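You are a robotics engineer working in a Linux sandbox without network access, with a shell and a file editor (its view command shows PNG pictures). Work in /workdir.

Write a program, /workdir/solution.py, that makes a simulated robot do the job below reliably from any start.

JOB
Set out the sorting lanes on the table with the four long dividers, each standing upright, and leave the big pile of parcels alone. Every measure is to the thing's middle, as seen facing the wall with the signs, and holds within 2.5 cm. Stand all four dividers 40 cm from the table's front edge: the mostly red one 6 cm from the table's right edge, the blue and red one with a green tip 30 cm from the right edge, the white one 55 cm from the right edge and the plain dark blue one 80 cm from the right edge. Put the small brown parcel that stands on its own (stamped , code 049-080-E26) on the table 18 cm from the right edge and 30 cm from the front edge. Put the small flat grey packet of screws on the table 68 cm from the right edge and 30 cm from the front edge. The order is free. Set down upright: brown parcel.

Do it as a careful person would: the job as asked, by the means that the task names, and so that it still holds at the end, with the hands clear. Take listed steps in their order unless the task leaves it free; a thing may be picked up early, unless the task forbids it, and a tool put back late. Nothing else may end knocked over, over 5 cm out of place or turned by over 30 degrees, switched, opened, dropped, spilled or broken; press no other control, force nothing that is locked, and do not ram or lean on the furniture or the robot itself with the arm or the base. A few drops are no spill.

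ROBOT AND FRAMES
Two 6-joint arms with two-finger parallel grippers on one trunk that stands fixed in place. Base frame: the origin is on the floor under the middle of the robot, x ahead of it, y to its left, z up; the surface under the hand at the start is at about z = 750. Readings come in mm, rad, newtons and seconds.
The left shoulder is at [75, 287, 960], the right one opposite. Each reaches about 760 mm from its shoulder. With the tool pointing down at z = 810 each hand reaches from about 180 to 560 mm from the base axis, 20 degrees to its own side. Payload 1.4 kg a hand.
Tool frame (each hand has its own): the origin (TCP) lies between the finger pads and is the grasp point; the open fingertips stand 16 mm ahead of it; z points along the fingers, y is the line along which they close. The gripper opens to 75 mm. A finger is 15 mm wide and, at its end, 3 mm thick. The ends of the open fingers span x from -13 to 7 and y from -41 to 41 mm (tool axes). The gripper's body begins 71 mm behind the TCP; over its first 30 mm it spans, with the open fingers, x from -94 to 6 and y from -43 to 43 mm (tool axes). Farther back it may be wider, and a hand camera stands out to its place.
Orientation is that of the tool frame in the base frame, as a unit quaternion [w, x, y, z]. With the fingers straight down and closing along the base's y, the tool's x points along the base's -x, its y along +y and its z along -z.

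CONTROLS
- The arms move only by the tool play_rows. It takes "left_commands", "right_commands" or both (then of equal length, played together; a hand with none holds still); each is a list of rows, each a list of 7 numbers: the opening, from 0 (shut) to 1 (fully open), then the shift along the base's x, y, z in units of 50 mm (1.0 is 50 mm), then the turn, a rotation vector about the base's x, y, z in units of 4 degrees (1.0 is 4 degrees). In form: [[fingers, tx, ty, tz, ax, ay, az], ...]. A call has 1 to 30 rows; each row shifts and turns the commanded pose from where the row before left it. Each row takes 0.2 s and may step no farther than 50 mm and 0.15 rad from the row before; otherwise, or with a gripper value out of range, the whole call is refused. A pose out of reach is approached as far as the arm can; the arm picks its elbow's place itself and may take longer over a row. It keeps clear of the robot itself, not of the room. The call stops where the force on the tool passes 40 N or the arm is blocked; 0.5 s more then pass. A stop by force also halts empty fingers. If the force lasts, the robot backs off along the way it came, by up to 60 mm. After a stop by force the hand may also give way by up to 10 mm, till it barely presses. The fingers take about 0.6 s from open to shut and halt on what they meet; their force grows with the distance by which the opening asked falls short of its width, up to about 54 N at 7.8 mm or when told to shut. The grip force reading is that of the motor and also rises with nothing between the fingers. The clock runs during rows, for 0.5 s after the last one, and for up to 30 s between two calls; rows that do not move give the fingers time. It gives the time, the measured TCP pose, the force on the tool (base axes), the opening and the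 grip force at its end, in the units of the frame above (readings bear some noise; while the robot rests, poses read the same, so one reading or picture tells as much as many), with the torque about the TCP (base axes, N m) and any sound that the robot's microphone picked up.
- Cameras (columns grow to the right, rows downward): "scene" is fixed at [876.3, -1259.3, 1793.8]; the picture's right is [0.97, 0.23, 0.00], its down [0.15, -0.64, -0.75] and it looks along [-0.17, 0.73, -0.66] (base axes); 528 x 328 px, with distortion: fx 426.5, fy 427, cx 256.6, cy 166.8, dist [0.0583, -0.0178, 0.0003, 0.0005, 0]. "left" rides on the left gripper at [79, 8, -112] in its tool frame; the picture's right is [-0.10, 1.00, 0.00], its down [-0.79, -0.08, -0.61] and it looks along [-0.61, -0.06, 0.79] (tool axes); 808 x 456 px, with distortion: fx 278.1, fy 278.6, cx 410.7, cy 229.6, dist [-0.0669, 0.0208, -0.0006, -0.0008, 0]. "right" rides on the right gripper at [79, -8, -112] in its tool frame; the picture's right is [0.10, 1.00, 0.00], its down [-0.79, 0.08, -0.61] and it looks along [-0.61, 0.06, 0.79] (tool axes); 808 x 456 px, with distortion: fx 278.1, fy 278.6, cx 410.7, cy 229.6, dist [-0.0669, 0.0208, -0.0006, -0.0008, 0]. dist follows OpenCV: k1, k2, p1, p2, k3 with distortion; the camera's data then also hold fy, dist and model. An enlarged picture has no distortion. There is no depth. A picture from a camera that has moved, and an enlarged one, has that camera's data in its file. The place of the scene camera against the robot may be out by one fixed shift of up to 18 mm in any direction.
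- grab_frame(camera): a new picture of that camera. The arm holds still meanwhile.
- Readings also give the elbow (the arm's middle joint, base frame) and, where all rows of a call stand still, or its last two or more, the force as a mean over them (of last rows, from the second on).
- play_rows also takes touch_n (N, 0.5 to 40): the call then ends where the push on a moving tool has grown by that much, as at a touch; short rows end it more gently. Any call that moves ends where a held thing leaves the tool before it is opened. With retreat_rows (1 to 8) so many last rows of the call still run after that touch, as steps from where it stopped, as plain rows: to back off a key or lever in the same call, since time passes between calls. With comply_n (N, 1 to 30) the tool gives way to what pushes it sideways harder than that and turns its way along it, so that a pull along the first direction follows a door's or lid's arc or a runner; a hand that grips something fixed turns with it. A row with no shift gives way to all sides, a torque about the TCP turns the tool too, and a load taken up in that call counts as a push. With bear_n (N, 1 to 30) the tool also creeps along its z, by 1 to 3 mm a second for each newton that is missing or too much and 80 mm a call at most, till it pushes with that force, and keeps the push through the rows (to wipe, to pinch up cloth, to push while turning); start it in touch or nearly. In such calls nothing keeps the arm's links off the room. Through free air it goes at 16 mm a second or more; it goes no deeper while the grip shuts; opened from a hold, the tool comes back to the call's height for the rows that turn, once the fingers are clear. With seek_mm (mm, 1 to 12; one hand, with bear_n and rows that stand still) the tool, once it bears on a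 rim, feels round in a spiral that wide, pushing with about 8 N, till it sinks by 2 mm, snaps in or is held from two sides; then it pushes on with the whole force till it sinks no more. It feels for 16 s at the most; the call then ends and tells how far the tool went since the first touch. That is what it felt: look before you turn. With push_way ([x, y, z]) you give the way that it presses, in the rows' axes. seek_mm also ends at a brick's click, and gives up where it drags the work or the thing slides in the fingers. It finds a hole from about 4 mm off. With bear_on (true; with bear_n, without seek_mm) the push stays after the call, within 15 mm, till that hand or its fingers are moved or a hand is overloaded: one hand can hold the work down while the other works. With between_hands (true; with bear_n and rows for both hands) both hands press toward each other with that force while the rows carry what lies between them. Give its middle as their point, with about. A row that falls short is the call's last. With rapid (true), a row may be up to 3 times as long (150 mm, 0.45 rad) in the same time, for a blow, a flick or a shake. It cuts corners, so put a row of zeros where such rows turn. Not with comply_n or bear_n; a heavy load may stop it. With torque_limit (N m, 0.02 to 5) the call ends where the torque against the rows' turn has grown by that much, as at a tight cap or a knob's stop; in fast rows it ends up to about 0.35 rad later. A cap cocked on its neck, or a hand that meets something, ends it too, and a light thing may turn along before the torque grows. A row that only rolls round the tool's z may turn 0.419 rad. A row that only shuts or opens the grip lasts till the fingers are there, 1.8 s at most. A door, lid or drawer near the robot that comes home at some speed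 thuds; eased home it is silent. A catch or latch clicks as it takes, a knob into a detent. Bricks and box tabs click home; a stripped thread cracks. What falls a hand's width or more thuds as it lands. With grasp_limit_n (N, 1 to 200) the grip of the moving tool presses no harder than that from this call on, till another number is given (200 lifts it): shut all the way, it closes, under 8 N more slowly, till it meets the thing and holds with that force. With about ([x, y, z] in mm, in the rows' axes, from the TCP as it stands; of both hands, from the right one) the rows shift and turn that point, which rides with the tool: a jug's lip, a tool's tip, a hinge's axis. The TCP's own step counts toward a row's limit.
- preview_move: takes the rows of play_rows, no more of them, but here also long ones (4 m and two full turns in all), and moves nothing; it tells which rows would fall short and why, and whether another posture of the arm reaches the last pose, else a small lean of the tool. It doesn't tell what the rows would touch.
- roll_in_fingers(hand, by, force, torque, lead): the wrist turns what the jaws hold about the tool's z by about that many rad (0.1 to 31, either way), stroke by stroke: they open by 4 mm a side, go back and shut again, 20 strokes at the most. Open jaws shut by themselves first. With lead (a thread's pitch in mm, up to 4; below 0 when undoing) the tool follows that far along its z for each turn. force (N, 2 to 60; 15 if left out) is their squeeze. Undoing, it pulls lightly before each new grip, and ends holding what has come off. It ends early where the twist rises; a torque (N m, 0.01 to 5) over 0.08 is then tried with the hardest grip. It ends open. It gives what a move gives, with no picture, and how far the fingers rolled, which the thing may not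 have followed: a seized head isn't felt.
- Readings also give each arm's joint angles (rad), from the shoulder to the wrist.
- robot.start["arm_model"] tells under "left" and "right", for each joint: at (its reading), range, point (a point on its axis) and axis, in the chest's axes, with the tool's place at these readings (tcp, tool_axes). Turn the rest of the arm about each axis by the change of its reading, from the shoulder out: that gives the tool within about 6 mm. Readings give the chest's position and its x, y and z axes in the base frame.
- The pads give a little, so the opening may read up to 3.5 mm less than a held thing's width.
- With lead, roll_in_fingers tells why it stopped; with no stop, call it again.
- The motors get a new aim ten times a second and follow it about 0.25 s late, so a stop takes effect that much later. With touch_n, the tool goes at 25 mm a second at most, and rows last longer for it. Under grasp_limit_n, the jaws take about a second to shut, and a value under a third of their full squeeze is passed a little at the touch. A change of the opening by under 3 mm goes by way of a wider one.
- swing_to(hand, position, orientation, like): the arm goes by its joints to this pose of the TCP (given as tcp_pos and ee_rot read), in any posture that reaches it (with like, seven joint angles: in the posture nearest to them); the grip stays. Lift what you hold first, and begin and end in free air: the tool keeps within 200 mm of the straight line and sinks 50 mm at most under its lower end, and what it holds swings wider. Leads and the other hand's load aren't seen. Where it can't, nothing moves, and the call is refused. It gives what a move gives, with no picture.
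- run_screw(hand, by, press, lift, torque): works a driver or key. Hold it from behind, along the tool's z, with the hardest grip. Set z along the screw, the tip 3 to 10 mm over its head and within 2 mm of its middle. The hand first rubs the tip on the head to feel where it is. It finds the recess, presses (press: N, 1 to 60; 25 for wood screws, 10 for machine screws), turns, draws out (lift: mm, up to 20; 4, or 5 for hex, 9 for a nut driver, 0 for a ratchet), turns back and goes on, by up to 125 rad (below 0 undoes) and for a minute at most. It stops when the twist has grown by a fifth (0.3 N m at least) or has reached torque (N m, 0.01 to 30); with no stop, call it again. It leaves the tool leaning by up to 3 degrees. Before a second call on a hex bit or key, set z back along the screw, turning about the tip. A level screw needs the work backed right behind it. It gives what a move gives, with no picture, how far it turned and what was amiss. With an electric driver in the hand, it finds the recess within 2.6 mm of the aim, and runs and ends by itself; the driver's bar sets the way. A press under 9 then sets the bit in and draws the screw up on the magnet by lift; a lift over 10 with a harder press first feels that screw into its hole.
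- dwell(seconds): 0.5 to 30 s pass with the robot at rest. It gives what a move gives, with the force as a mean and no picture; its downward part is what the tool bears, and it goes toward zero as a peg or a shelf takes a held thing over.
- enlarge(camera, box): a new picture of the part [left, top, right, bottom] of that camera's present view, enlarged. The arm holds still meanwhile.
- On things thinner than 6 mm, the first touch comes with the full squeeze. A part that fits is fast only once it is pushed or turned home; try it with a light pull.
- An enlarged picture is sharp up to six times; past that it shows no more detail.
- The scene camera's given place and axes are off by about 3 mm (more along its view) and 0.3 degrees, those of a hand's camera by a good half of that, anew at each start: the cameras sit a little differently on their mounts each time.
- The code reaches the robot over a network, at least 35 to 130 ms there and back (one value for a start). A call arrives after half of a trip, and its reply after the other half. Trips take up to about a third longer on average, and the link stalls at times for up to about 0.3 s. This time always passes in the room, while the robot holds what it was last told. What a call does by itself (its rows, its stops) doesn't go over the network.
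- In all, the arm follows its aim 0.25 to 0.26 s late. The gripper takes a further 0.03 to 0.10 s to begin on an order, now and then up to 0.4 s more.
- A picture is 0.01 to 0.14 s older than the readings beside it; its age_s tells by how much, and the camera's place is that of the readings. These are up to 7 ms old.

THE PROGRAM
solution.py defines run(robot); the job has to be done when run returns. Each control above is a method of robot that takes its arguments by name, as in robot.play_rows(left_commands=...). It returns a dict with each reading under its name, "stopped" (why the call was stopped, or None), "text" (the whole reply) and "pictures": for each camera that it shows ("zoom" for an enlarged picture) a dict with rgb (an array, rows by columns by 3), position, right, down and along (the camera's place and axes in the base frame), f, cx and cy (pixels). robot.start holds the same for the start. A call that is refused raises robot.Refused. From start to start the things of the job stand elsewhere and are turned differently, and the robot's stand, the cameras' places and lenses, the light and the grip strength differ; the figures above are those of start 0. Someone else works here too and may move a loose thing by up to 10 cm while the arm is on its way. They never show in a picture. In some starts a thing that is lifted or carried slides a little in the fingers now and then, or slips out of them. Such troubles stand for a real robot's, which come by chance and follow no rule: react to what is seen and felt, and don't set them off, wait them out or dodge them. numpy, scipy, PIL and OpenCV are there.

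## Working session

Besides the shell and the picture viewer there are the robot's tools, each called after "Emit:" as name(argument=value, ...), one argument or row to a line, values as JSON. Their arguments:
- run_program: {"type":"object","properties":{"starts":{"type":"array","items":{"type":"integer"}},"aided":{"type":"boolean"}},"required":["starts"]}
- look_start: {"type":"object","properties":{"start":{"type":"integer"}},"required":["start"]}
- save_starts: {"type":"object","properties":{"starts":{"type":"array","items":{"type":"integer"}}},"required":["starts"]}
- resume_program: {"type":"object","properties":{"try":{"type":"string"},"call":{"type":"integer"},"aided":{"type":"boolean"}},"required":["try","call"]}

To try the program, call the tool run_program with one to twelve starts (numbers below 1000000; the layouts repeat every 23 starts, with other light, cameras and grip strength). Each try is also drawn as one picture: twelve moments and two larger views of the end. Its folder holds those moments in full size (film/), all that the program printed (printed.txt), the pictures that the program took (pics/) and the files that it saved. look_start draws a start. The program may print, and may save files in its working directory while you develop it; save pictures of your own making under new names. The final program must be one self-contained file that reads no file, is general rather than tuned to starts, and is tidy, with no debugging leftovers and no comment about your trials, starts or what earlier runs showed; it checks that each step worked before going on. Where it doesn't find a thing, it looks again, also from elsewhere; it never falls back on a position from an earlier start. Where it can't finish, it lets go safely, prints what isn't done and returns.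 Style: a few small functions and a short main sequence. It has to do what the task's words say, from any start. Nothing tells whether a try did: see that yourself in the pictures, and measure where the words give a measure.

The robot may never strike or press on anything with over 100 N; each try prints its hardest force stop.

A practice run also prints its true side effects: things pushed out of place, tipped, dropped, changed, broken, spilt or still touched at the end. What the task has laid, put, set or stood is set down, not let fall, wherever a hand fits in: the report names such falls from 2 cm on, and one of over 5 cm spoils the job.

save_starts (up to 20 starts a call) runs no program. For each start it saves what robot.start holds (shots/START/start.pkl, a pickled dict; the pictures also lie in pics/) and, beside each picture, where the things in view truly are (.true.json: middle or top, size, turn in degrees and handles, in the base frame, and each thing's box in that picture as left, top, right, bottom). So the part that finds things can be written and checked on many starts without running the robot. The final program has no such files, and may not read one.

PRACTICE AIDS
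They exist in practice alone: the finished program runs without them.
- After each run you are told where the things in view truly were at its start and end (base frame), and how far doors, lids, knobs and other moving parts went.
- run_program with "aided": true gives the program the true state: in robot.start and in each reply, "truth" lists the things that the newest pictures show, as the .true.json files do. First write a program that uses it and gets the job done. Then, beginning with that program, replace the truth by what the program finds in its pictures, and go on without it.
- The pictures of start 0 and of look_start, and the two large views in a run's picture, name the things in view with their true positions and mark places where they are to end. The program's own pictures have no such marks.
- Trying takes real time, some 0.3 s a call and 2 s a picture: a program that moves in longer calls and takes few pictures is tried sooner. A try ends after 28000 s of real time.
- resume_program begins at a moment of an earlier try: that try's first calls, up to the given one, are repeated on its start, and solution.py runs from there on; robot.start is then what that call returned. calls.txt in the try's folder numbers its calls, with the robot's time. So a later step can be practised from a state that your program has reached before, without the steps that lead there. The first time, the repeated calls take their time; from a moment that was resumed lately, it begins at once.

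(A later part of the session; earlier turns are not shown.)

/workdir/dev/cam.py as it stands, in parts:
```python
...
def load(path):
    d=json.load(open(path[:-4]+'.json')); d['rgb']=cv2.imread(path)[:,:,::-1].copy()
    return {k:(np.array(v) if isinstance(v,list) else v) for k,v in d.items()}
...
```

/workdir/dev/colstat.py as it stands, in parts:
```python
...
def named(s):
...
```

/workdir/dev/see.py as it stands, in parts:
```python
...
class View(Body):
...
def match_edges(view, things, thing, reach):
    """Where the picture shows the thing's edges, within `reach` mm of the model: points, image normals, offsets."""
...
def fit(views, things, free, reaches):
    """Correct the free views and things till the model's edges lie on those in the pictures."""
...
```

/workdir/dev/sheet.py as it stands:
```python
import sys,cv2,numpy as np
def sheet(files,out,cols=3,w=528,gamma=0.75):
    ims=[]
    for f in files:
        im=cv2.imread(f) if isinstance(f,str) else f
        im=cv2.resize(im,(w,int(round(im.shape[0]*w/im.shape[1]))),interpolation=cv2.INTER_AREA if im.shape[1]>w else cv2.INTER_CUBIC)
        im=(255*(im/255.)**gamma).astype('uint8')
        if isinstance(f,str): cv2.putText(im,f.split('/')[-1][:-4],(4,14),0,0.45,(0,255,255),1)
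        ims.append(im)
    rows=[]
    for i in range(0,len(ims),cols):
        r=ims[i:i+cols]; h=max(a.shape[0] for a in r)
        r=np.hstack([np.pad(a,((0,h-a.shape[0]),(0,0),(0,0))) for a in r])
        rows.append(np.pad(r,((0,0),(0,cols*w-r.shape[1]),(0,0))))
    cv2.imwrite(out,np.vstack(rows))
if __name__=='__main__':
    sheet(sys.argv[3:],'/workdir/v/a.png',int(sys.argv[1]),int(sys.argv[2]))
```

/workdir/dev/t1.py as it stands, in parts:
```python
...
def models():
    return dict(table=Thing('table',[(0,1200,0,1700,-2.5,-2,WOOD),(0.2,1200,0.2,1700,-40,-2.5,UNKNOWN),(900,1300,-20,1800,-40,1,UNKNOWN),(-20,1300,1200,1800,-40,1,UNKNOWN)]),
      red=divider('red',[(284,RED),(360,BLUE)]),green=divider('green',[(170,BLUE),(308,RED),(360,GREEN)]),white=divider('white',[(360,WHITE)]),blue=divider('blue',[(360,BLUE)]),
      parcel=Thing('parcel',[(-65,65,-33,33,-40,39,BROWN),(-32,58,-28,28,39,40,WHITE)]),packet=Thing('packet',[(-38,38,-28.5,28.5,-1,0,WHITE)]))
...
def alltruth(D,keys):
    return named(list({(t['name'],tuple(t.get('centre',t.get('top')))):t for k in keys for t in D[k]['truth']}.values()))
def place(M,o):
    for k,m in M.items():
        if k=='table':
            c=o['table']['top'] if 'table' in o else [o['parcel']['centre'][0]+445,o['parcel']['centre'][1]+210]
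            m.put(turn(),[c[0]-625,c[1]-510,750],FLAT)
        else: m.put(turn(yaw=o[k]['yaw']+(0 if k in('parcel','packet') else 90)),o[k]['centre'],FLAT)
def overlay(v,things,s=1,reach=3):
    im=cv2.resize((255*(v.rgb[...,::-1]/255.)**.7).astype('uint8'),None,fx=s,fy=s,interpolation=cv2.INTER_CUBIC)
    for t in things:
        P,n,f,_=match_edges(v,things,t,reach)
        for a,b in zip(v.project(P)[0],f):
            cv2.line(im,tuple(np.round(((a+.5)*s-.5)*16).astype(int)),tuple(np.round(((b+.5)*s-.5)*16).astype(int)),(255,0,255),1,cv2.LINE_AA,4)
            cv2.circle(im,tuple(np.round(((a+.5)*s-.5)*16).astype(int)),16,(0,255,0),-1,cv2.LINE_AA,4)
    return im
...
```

View /workdir/v/a.png

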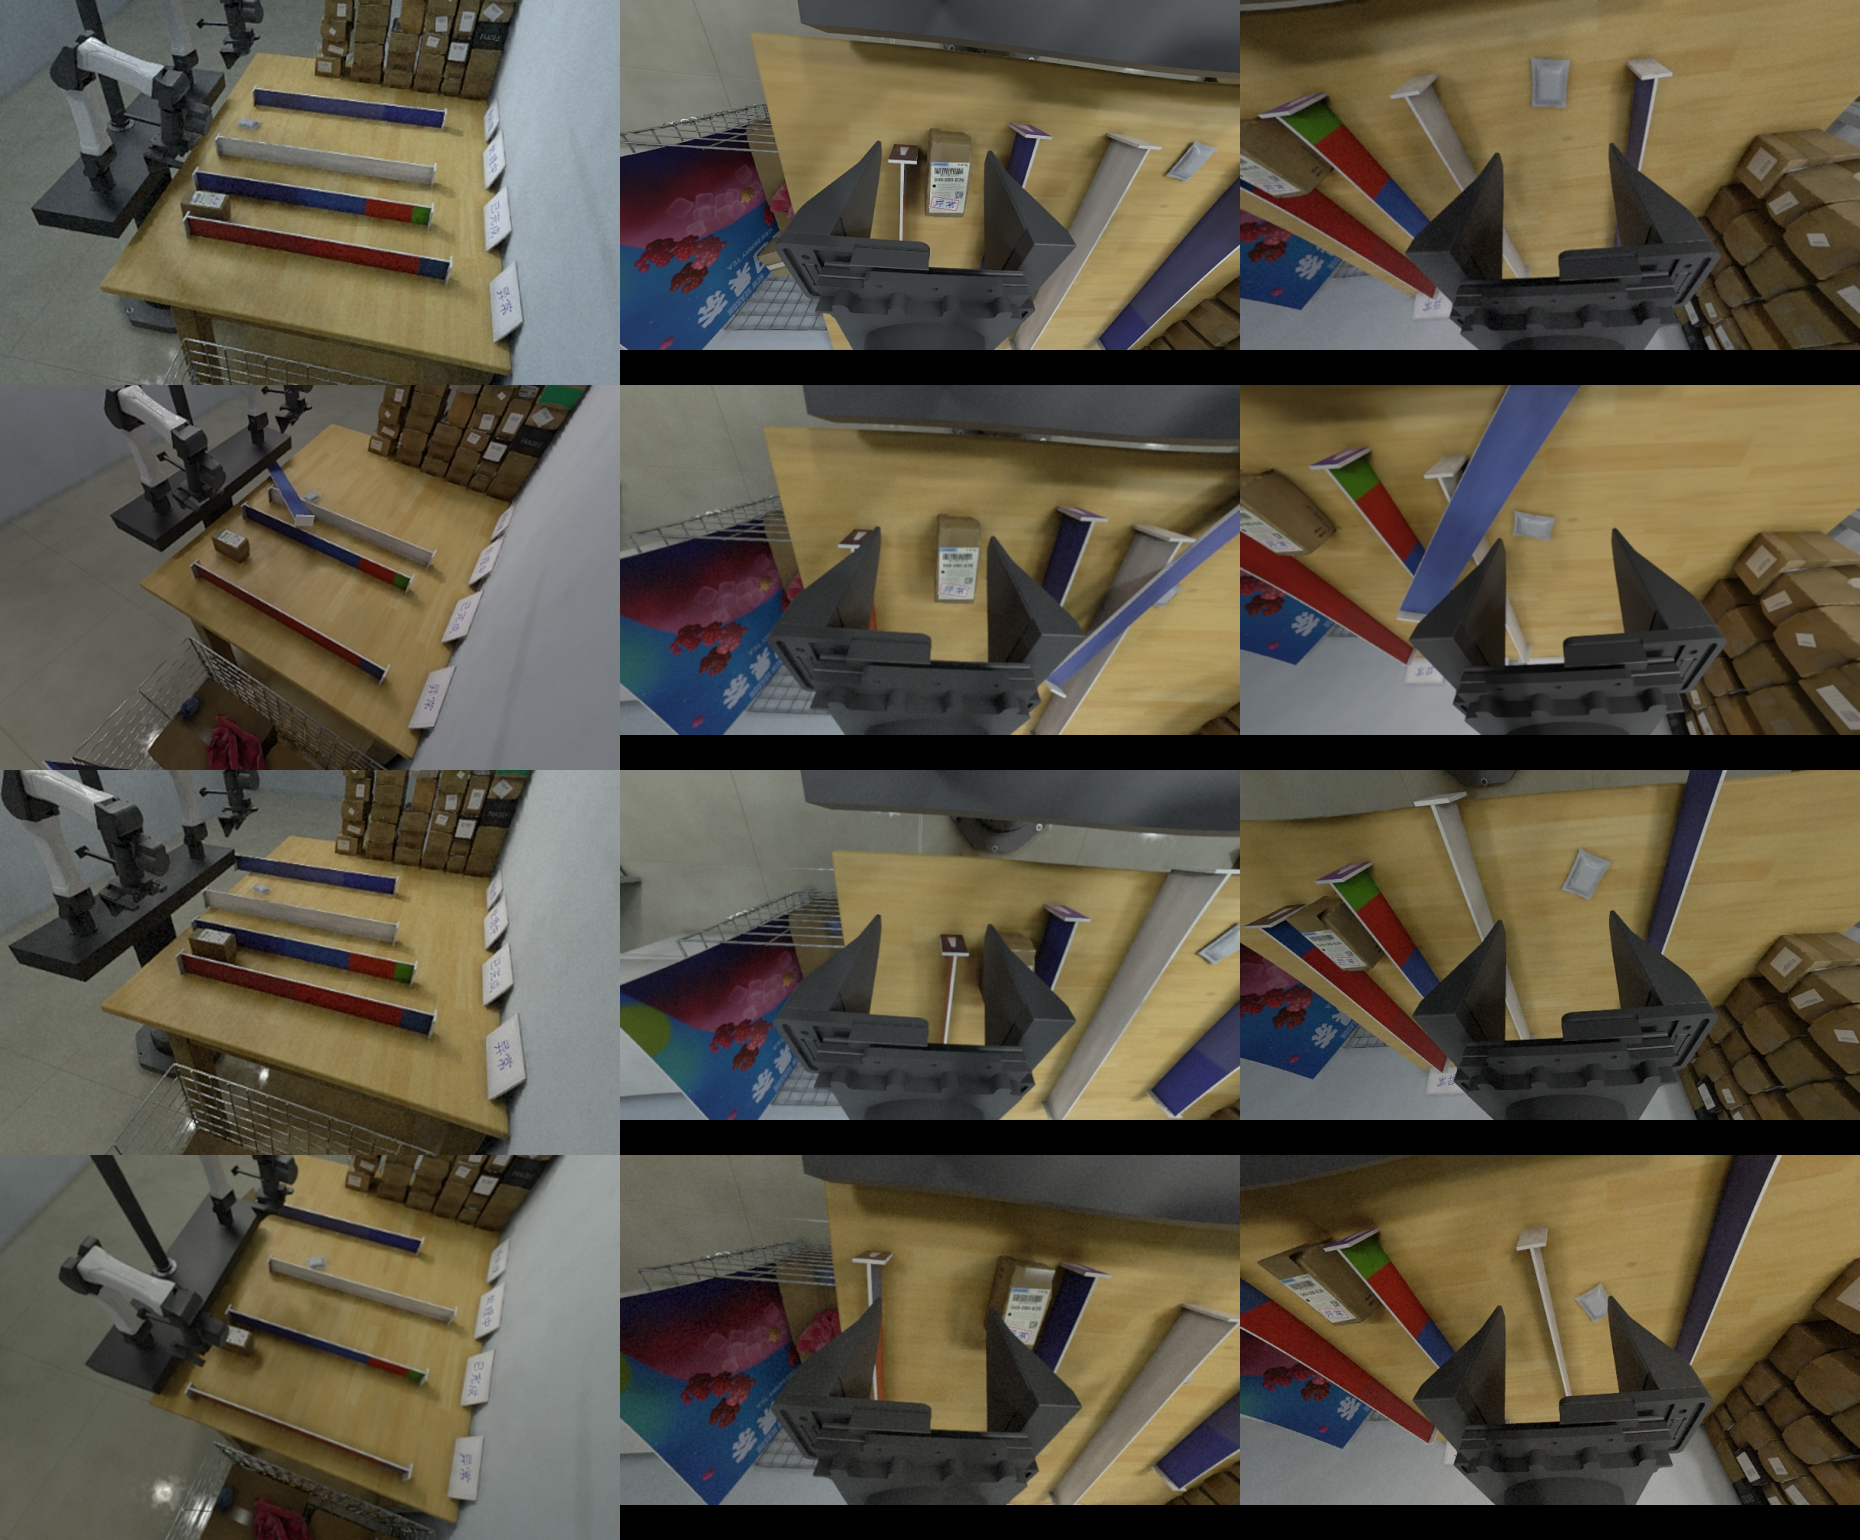

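```bash
cd /workdir; cat dev/cam.py; python3 - <<'E'
import sys; sys.path.insert(0,'dev')
from colstat import *
for s in range(23):
    o=named(s)
    if 'table' in o: f,r=o['table']['top'][0]-625,o['table']['top'][1]-510
    else: f,r=o['parcel']['centre'][0]-180,o['parcel']['centre'][1]-300
    line=f'{s:2d} f{f:.0f} r{r:.0f} |'
    for k,(gx,gy) in dict(red=(400,60),parcel=(300,180),green=(400,300),white=(400,550),packet=(300,680),blue=(400,800)).items():
        t=o.get(k)
        if t is None: line+=f' {k} ?'; continue
        c=t['centre']; line+=f" {k[:3]} ({c[0]:.0f},{c[1]:.0f}) d({f+gx-c[0]:.0f},{r+gy-c[1]:.0f}) {((t['yaw']+(90 if k not in ('parcel','packet') else 0)+90)%180-90):.0f}{'T' if t['tilt']>5 else ''}|"
    p=load(f'/workdir/shots/{s}/pics/000_scene.png')
    print(line, np.round(p['position']).astype(int))
E
```

```text
import numpy as np, cv2, json, pickle, itertools
from scipy.spatial.transform import Rotation as Rot
def load(path):
    d=json.load(open(path[:-4]+'.json')); d['rgb']=cv2.imread(path)[:,:,::-1].copy()
    return {k:(np.array(v) if isinstance(v,list) else v) for k,v in d.items()}
def proj(p,P):
    R=np.array([p['right'],p['down'],p['along']]); c=(np.asarray(P,float)-p['position'])@R.T
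    x=c[...,0]/c[...,2];y=c[...,1]/c[...,2]
    if 'dist' in p:
        k1,k2,p1,p2,k3=p['dist'];r=x*x+y*y;g=1+k1*r+k2*r*r
        x,y=x*g+2*p1*x*y+p2*(r+2*x*x),y*g+p1*(r+2*y*y)+2*p2*x*y
    return np.stack([x*p['f']+p['cx'],y*p.get('fy',p['f'])+p['cy']],-1)
def ray(p,uv):
    uv=np.asarray(uv,float).reshape(-1,1,2)
    K=np.array([[p['f'],0,p['cx']],[0,p.get('fy',p['f']),p['cy']],[0,0,1]])
    n=cv2.undistortPoints(uv,K,np.array(p.get('dist',np.zeros(5)),float)).reshape(-1,2)
    return np.c_[n,np.ones(len(n))]@np.array([p['right'],p['down'],p['along']])
def onz(p,uv,z):
    d=ray(p,uv); return p['position']+d*((z-p['position'][2])/d[:,2])[:,None]
def boxedges(c,h):
    V=np.array(list(itertools.product((-1,1),repeat=3)))
    return [(c+V[i]*h,c+V[j]*h) for i in range(8) for j in range(i) if np.abs(V[i]-V[j]).sum()==2]
def draw(im,p,edges,col=(0,255,0),s=1):
    for a,b in edges:
        P=np.linspace(a,b,30); ok=((P-p['position'])@p['along'])>20
        if ok.sum()<2: continue
        uv=(proj(p,P[ok])+0.5)*s-0.5
        uv=uv[np.abs(uv).max(1)<5000]
        cv2.polylines(im,[np.round(uv*16).astype(np.int32)],False,col,1,cv2.LINE_AA,4)
def truth(s):
    th={}
    for c in ['scene','left','right']:
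        for t in json.load(open(f'/workdir/shots/{s}/pics/000_{c}.true.json'))['things']:
            th[(t['name'],tuple(t.get('centre',t.get('top'))))]=t
    return list(th.values())
 0 f170 r-560 | red (685,-332) d(-115,-168) 0| par (350,-260) d(120,-120) 0| gre (632,-135) d(-62,-125) 0| whi (633,59) d(-63,-69) 0| pac (311,254) d(159,-134) -10| blu (658,401) d(-88,-161) 0| [  876 -1259  1794]
 1 f170 r-510 | red (633,-294) d(-63,-156) 0| par (350,-210) d(120,-120) 0| gre (571,-106) d(-1,-104) 0| whi (566,197) d(4,-157) 0| pac (415,309) d(55,-139) -90| blu (705,475) d(-135,-185) 0| [1039  840 1551]
 2 f120 r-510 | red (625,-279) d(-105,-171) 0| par (300,-210) d(120,-120) 0| gre (534,-4) d(-14,-206) 0| whi (537,72) d(-17,-32) 0| pac (385,236) d(35,-66) 82| blu (566,392) d(-46,-102) 0| [ 890 1002 1991]
 3 f220 r-560 | red (565,-365) d(55,-135) 0| par (400,-260) d(120,-120) 0| gre (558,-73) d(62,-187) 0| whi (748,130) d(-128,-140) 0| pac (346,273) d(174,-153) -74| blu (615,362) d(5,-122) 0| [ 684  781 1743]
 4 f170 r-560 | red (686,-418) d(-116,-82) 0| par (350,-260) d(120,-120) 0| gre (628,-70) d(-58,-190) 0| whi (652,84) d(-82,-94) 0| pac (432,194) d(38,-74) 75| blu (291,164) d(279,76) 0T| [1052 -844 1676]
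 5 f220 r-460 | red (685,-302) d(-65,-98) 0| par (400,-160) d(120,-120) 0| gre (659,-5) d(-39,-155) 0| whi (614,253) d(6,-163) 0| pac (398,381) d(122,-161) 54| blu (533,529) d(87,-189) 0| [1075 -690 1707]
 6 f120 r-510 | red (642,-386) d(-122,-64) 0| par (300,-210) d(120,-120) 0| gre (646,-50) d(-126,-160) 0| whi (537,126) d(-17,-86) 0| pac (419,282) d(1,-112) 37| blu (639,399) d(-119,-109) 0| [ 675 -955 1558]
 7 f220 r-460 | red (684,-315) d(-64,-85) 0| par (400,-160) d(120,-120) 0| gre (656,-59) d(-36,-101) 0| whi (714,115) d(-94,-25) 0| pac (364,285) d(156,-65) 58| blu (685,401) d(-65,-61) 0| [1095 -854 1516]
 8 f170 r-460 | red (607,-332) d(-37,-68) 0| par (350,-160) d(120,-120) 0| gre (674,-58) d(-104,-102) 0| whi (659,169) d(-89,-79) 0| pac (383,305) d(87,-85) 58| blu (631,525) d(-61,-185) 0| [ 670 -685 1802]
 9 f220 r-460 | red (715,-259) d(-95,-141) 0| par (400,-160) d(120,-120) 0| gre (649,-80) d(-29,-80) 0| whi (569,114) d(51,-24) 0| pac (343,306) d(177,-86) -26| blu (514,454) d(106,-114) 0| [ 994 -930 1467]
10 f170 r-460 | red (546,-288) d(24,-112) 0| par (350,-160) d(120,-120) 0| gre (636,-50) d(-66,-110) 0| whi (593,217) d(-23,-127) 0| pac (339,397) d(131,-177) -51| blu (460,485) d(110,-145) 0| [1034  792 1683]
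11 f120 r-460 | red (613,-383) d(-93,-17) 0| par (300,-160) d(120,-120) 0| gre (601,-65) d(-81,-95) 0| whi (650,213) d(-130,-123) 0| pac (451,308) d(-31,-88) 26| blu (471,508) d(49,-168) 0| [ 724 -615 1844]
12 f220 r-460 | red (433,-239) d(187,-161) -90T| par (400,-159) d(120,-121) -1| gre (545,-11) d(75,-149) 0| whi (554,211) d(66,-121) 0| pac (493,342) d(27,-122) -27| blu (701,506) d(-81,-166) 0| [ 796 -886 1631]
13 f220 r-460 | red (706,-244) d(-86,-156) 0| par (400,-160) d(120,-120) 0| gre (538,-70) d(82,-90) 0| whi (534,240) d(86,-150) 0| pac (501,358) d(19,-138) -36| blu (538,485) d(82,-145) 0| [ 874 -937 1487]
14 f170 r-460 | red (657,-265) d(-87,-135) 0| par (350,-160) d(120,-120) 0| gre (668,46) d(-98,-206) 0| whi (695,253) d(-125,-163) 0| pac (513,372) d(-43,-152) 87| blu (678,528) d(-108,-188) 0| [ 952 -903 1490]
15 f220 r-460 | red (648,-337) d(-28,-63) 0| par (400,-160) d(120,-120) 0| gre (569,6) d(51,-166) 0| whi (641,172) d(-21,-82) 0| pac (334,312) d(186,-92) -79| blu (543,419) d(77,-79) 0| [ 979 -725 1736]
16 f170 r-510 | red (668,-333) d(-98,-117) 0| par (350,-210) d(120,-120) 0| gre (571,-21) d(-1,-189) 0| whi (659,168) d(-89,-128) 0| pac (455,326) d(15,-156) 17| blu (648,453) d(-78,-163) 0| [1070  845 1565]
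17 f170 r-460 | red (570,-348) d(0,-52) 0| par (350,-160) d(120,-120) 0| gre (668,-4) d(-98,-156) 0| whi (585,165) d(-15,-75) 0| pac (345,317) d(125,-97) -32| blu (540,455) d(30,-115) 0| [ 919  820 2123]
18 f220 r-510 | red (620,-364) d(0,-86) 0| par (400,-210) d(120,-120) 0| gre (550,-74) d(70,-136) 0| whi (684,157) d(-64,-117) 0| pac (347,276) d(173,-106) -47| blu (580,447) d(40,-157) 0| [  891 -1164  1868]
19 f170 r-510 | red (656,-307) d(-86,-143) -2| par (350,-210) d(120,-120) 0| gre (595,7) d(-25,-217) 0| whi (443,117) d(127,-77) -90T| pac (385,269) d(85,-99) -69| blu (606,422) d(-36,-132) 0| [ 974  645 1814]
20 f120 r-560 | red (555,-340) d(-35,-160) 0| par (300,-260) d(120,-120) 0| gre (654,-93) d(-134,-167) 0| whi (670,71) d(-150,-81) 0| pac (494,252) d(-74,-132) 73| blu (548,406) d(-28,-166) 0| [ 991  689 1685]
21 f170 r-510 | red (695,-366) d(-125,-84) 0| par (350,-210) d(120,-120) 0| gre (541,-38) d(29,-172) 0| whi (598,191) d(-28,-151) 27T| pac (528,289) d(-58,-119) 9| blu (476,484) d(94,-194) 0| [ 544 -808 1734]
22 f170 r-510 | red (675,-360) d(-105,-90) 0| par (350,-210) d(120,-120) 0| gre (655,-141) d(-85,-69) 0| whi (697,189) d(-127,-149) 0| pac (289,322) d(181,-152) -86| blu (595,419) d(-25,-129) 0| [ 483 1014 1505]
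```

```bash
cd /workdir; cat > dev/t4.py <<'E'
from t1 import *
ims=[]
for s in (0,1,2,3,5,8,9,10):
    D=pickle.load(open(f'runs/020_start{s}/data.pkl','rb'))
    print('start',s)
    for k in ('right','parcel1','parcel2','cage','left','packet1','packet2'):
        if k not in D: continue
        o=alltruth(D,['scene','left','right']); M=models(); place(M,o); things=list(M.values())
        v=View(D[k],[15,15,15,.05,.05,.05]); R0,t0=v.R,v.t
        fit([v],things,[v],[50,35,20,10,5,3,3])
        p=D[k]['tcp'][0]; dR=v.R@R0.T
        print('  ',k.ljust(8),'cam',v.t-t0,'tcp',v.t+dR@(p-t0)-p,'rot',np.degrees(Rotation.from_matrix(dR).as_rotvec()),[match_edges(v,things,t,3)[3] for t in things])
        if s in (0,9) and k in('parcel2','cage','packet2'): ims.append(overlay(v,things))
sheet(ims,'v/a.png',3,660,1)
E
python3 dev/t4.py
```

```text
start 0
   right    cam [ 6.7 -3.9  3.4] tcp [4.1 0.1 2.5] rot [ 1.9  1.2 -0.2] [84, 228, 219, 96, 95, 65, 44]
   parcel1  cam [ 2.3 -5.3  4.2] tcp [-1.1 -2.4  2.2] rot [ 1.5  1.7 -0.2] [41, 231, 318, 96, 97, 60, 0]
   parcel2  cam [ 0.6 -5.1  4.1] tcp [-2.6 -2.3  2.2] rot [ 1.6  1.6 -0.3] [35, 195, 233, 61, 37, 52, 0]
   cage     cam [-0.7 -6.7  2. ] tcp [-3.9 -4.8 -2.1] rot [0.4 2.2 0.7] [22, 117, 215, 55, 62, 0, 0]
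   left     cam [-0.7  0.8 -5.6] tcp [ 1.4  3.3 -4.1] rot [ 2.5 -1.2 -1.3] [34, 160, 276, 111, 207, 36, 60]
   packet1  cam [ 0.2 -0.9 -4.1] tcp [ 1.7  1.3 -3.5] rot [ 2.3 -1.1 -1.8] [38, 132, 235, 97, 191, 25, 60]
   packet2  cam [ 0.9 -0.7 -3.7] tcp [ 2.3  1.5 -3.2] rot [ 2.3 -1.  -1.8] [0, 13, 115, 73, 164, 3, 53]
start 1
   right    cam [ 2.   2.2 -3.5] tcp [ 2.9  0.3 -3.1] rot [-0.3 -0.4 -1.2] [80, 202, 258, 78, 43, 57, 12]
   parcel1  cam [ 1.3  2.  -2.9] tcp [ 1.6 -0.3 -2.9] rot [-0.2 -0.1 -1.3] [41, 226, 258, 71, 67, 58, 0]
   parcel2  cam [ 1.4  2.6 -2.7] tcp [ 1.8  0.1 -2.6] rot [-0.3 -0.1 -1.4] [36, 212, 232, 48, 23, 50, 0]
   cage     cam [-3.1  1.3 -4.3] tcp [-3.  -1.1 -4.4] rot [-0.1  0.  -1.2] [25, 114, 165, 44, 69, 0, 0]
   left     cam [ 0.9 -4.2 -3.1] tcp [ 2.2 -2.4 -2.2] rot [-1.6 -0.5  3.1] [32, 168, 283, 126, 190, 51, 60]
   packet1  cam [-9.1  0.2 -6.1] tcp [-3.2 -3.1 -4. ] rot [-1.5 -0.7  3.2] [36, 212, 312, 109, 0, 80, 60]
   packet2  cam [-9.   0.7 -5.2] tcp [-3.  -2.4 -3.3] rot [-1.4 -0.8  3.2] [25, 7, 306, 59, 0, 9, 53]
start 2
   right    cam [ 8.3  3.6 -4. ] tcp [ 8.7 -2.9 -4.2] rot [-2.9 -0.1 -0.2] [64, 240, 189, 48, 26, 64, 38]
   parcel1  cam [ 5.8  5.8 -4.9] tcp [ 7.8 -1.2 -3.7] rot [-3.1 -1.  -0.7] [40, 229, 183, 49, 83, 58, 23]
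   parcel2  cam [ 4.5  6.5 -5.3] tcp [ 6.9 -0.7 -3.9] rot [-3.  -1.1 -1. ] [37, 220, 150, 31, 25, 51, 0]
   cage     cam [ 0.6  6.8 -7.5] tcp [ 2.6  0.3 -4.9] rot [-2.4 -1.4 -1.6] [18, 92, 134, 61, 66, 0, 0]
   left     cam [-5.6  3.4 -1.2] tcp [-1.9 -2.5  2.6] rot [-0.1 -2.4 -3.6] [34, 182, 320, 121, 196, 58, 60]
   packet1  cam [-11.2  -1.1   4.4] tcp [-1.6 -3.7  4.7] rot [-0.5 -2.3 -3.7] [19, 0, 0, 6, 220, 0, 60]
   packet2  cam [-9.8 -2.4  3.6] tcp [-0.3 -4.6  4.1] rot [-0.3 -2.4 -3.7] [12, 0, 0, 1, 195, 0, 53]
start 3
   right    cam [ 3.2  3.4 -5.1] tcp [ 7.   2.7 -3.2] rot [ 0.2 -1.7 -0.9] [48, 268, 338, 86, 113, 58, 33]
   parcel1  cam [ 2.5  3.4 -3.9] tcp [ 5.2  2.5 -2. ] rot [ 0.3 -1.3 -1.1] [39, 183, 233, 71, 85, 59, 0]
   parcel2  cam [ 2.1  3.2 -4.2] tcp [ 5.1  2.2 -2.2] rot [ 0.2 -1.4 -1.1] [35, 166, 206, 45, 52, 50, 0]
   cage     cam [-0.3  4.5 -3.8] tcp [ 1.2  4.2 -1.6] rot [ 1.  -1.  -0.8] [22, 89, 151, 67, 84, 0, 0]
   left     cam [-1.2  1.  -6.6] tcp [ 2.7  0.8 -3.2] rot [ 1.4 -2.3 -1.7] [34, 152, 288, 105, 225, 64, 60]
   packet1  cam [ 2.8 -3.4  0.9] tcp [ 5.2 -1.5 -0.1] rot [ 1.2 -2.3 -1.5] [28, 288, 321, 85, 79, 83, 60]
   packet2  cam [ 2.5 -4.  -0.8] tcp [ 4.6 -2.3 -1.6] rot [ 1.1 -2.2 -1.7] [24, 61, 307, 65, 38, 8, 53]
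start 5
   right    cam [ 9.3 -5.7 -0.8] tcp [ 5.   0.5 -2.2] rot [2.1 1.8 1.7] [42, 162, 184, 74, 41, 57, 15]
   parcel1  cam [10.5 -8.8  1.1] tcp [ 5.1 -5.6 -2.3] rot [0.5 2.6 1.7] [40, 225, 277, 70, 46, 64, 0]
   parcel2  cam [10.9 -8.1  0.4] tcp [ 5.9 -4.8 -2.7] rot [0.5 2.4 1.7] [32, 156, 175, 33, 15, 46, 0]
   cage     cam [  2.8 -12.5  -3.1] tcp [ -1.4 -10.7  -9. ] rot [-1.4  2.9  1.9] [0, 103, 226, 53, 47, 9, 0]
   left     cam [5.6 1.6 4.7] tcp [0.6 6.1 0.3] rot [ 3.3  2.6 -1.1] [38, 191, 278, 178, 197, 53, 60]
   packet1  cam [ 4.4 -8.7  2.5] tcp [-1.  -7.4  0.7] rot [ 1.4  3.6 -1.7] [10, 0, 0, 90, 231, 0, 60]
   packet2  cam [ 5.4 -5.   4.4] tcp [-0.5 -4.9  1.8] rot [ 0.7  3.8 -1.5] [7, 0, 0, 56, 154, 0, 53]
start 8
   right    cam [ 7.9 -3.2  2. ] tcp [4.6 0.8 0.9] rot [1.8 1.5 0.1] [78, 251, 184, 81, 50, 59, 37]
   parcel1  cam [ 5.4 -4.5  3.3] tcp [ 1.7 -3.4  0.9] rot [ 0.7  1.9 -0.2] [40, 204, 266, 79, 61, 58, 7]
   parcel2  cam [ 6.1 -4.4  3.5] tcp [ 2.4 -3.2  1.2] rot [ 0.8  1.9 -0.3] [36, 161, 209, 61, 26, 52, 0]
   cage     cam [-0.5 -7.4  0.2] tcp [-3.6 -6.6 -3.8] rot [0.1 2.1 0.4] [0, 113, 220, 49, 52, 0, 0]
   left     cam [-0.6  5.9  0.1] tcp [-1.4  1.6 -0.2] rot [-0.3  0.2 -2.5] [12, 194, 269, 119, 200, 47, 60]
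   packet1  cam [-6.4  4.8  3.7] tcp [-3.5 -0.2  2.3] rot [-1.3 -0.  -2.7] [16, 0, 0, 80, 211, 0, 60]
   packet2  cam [-5.3  6.9  4.4] tcp [-2.9  1.7  2.7] rot [-1.6  0.  -2.3] [10, 0, 0, 38, 172, 0, 53]
start 9
   right    cam [3.4 1.4 0.9] tcp [ 2.6 -0.1  0.4] rot [ 0.3  0.5 -2.2] [44, 153, 188, 104, 62, 69, 18]
   parcel1  cam [4.4 1.6 1.2] tcp [ 2.8 -1.5 -0.1] rot [-0.1  0.9 -2.1] [42, 231, 265, 86, 71, 58, 0]
   parcel2  cam [3.8 2.4 0.9] tcp [ 2.3 -0.7 -0.2] rot [-0.2  0.9 -2. ] [37, 196, 229, 63, 33, 50, 0]
   cage     cam [ 3.1 -0.9 -1.4] tcp [ 1.8 -4.  -3.5] rot [ 0.2  1.1 -1.8] [29, 129, 187, 54, 40, 17, 0]
   left     cam [ 3.  -4.7  1.3] tcp [ 1.4  0.2 -0.3] rot [1.4 0.9 1.5] [36, 202, 282, 133, 191, 68, 60]
   packet1  cam [ 2.5 -6.   2.7] tcp [ 1.5 -1.9  0.6] rot [1.3 1.  1.3] [25, 156, 301, 128, 160, 68, 60]
   packet2  cam [ 3.3 -5.6  2.8] tcp [ 2.1 -1.3  0.6] rot [1.3 1.2 1.5] [12, 33, 152, 79, 122, 61, 53]
start 10
   right    cam [ 5.4 -1.1 -2.8] tcp [ 5.6 -2.7 -2.8] rot [-0.7 -0.1 -0.1] [76, 293, 205, 77, 42, 48, 0]
   parcel1  cam [ 0.5 -1.2 -2.8] tcp [ 0.6 -3.6 -2.9] rot [-1.2 -0.  -0.2] [41, 184, 293, 70, 60, 59, 0]
   parcel2  cam [ 0.2 -1.7 -2.7] tcp [ 0.4 -4.4 -2.7] rot [-1.1 -0.1 -0.3] [36, 165, 258, 53, 33, 52, 0]
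   cage     cam [ 0.9 -1.1 -4.7] tcp [ 0.9 -3.3 -4.9] rot [-1.3  0.  -0.2] [23, 93, 182, 46, 32, 0, 0]
   left     cam [ 3.2 -1.2  1.1] tcp [-0.1 -1.1 -1.7] rot [-0.4  1.8  0.6] [42, 165, 276, 134, 179, 62, 60]
   packet1  cam [ 0.8 -1.1 -3.2] tcp [-0.9 -4.1 -2. ] rot [-1.9  1.4  1. ] [34, 267, 329, 120, 158, 79, 60]
   packet2  cam [ 1.1 -1.2 -2.7] tcp [-0.7 -4.  -1.7] rot [-1.9  1.6  1.1] [33, 113, 230, 102, 92, 79, 53]
```

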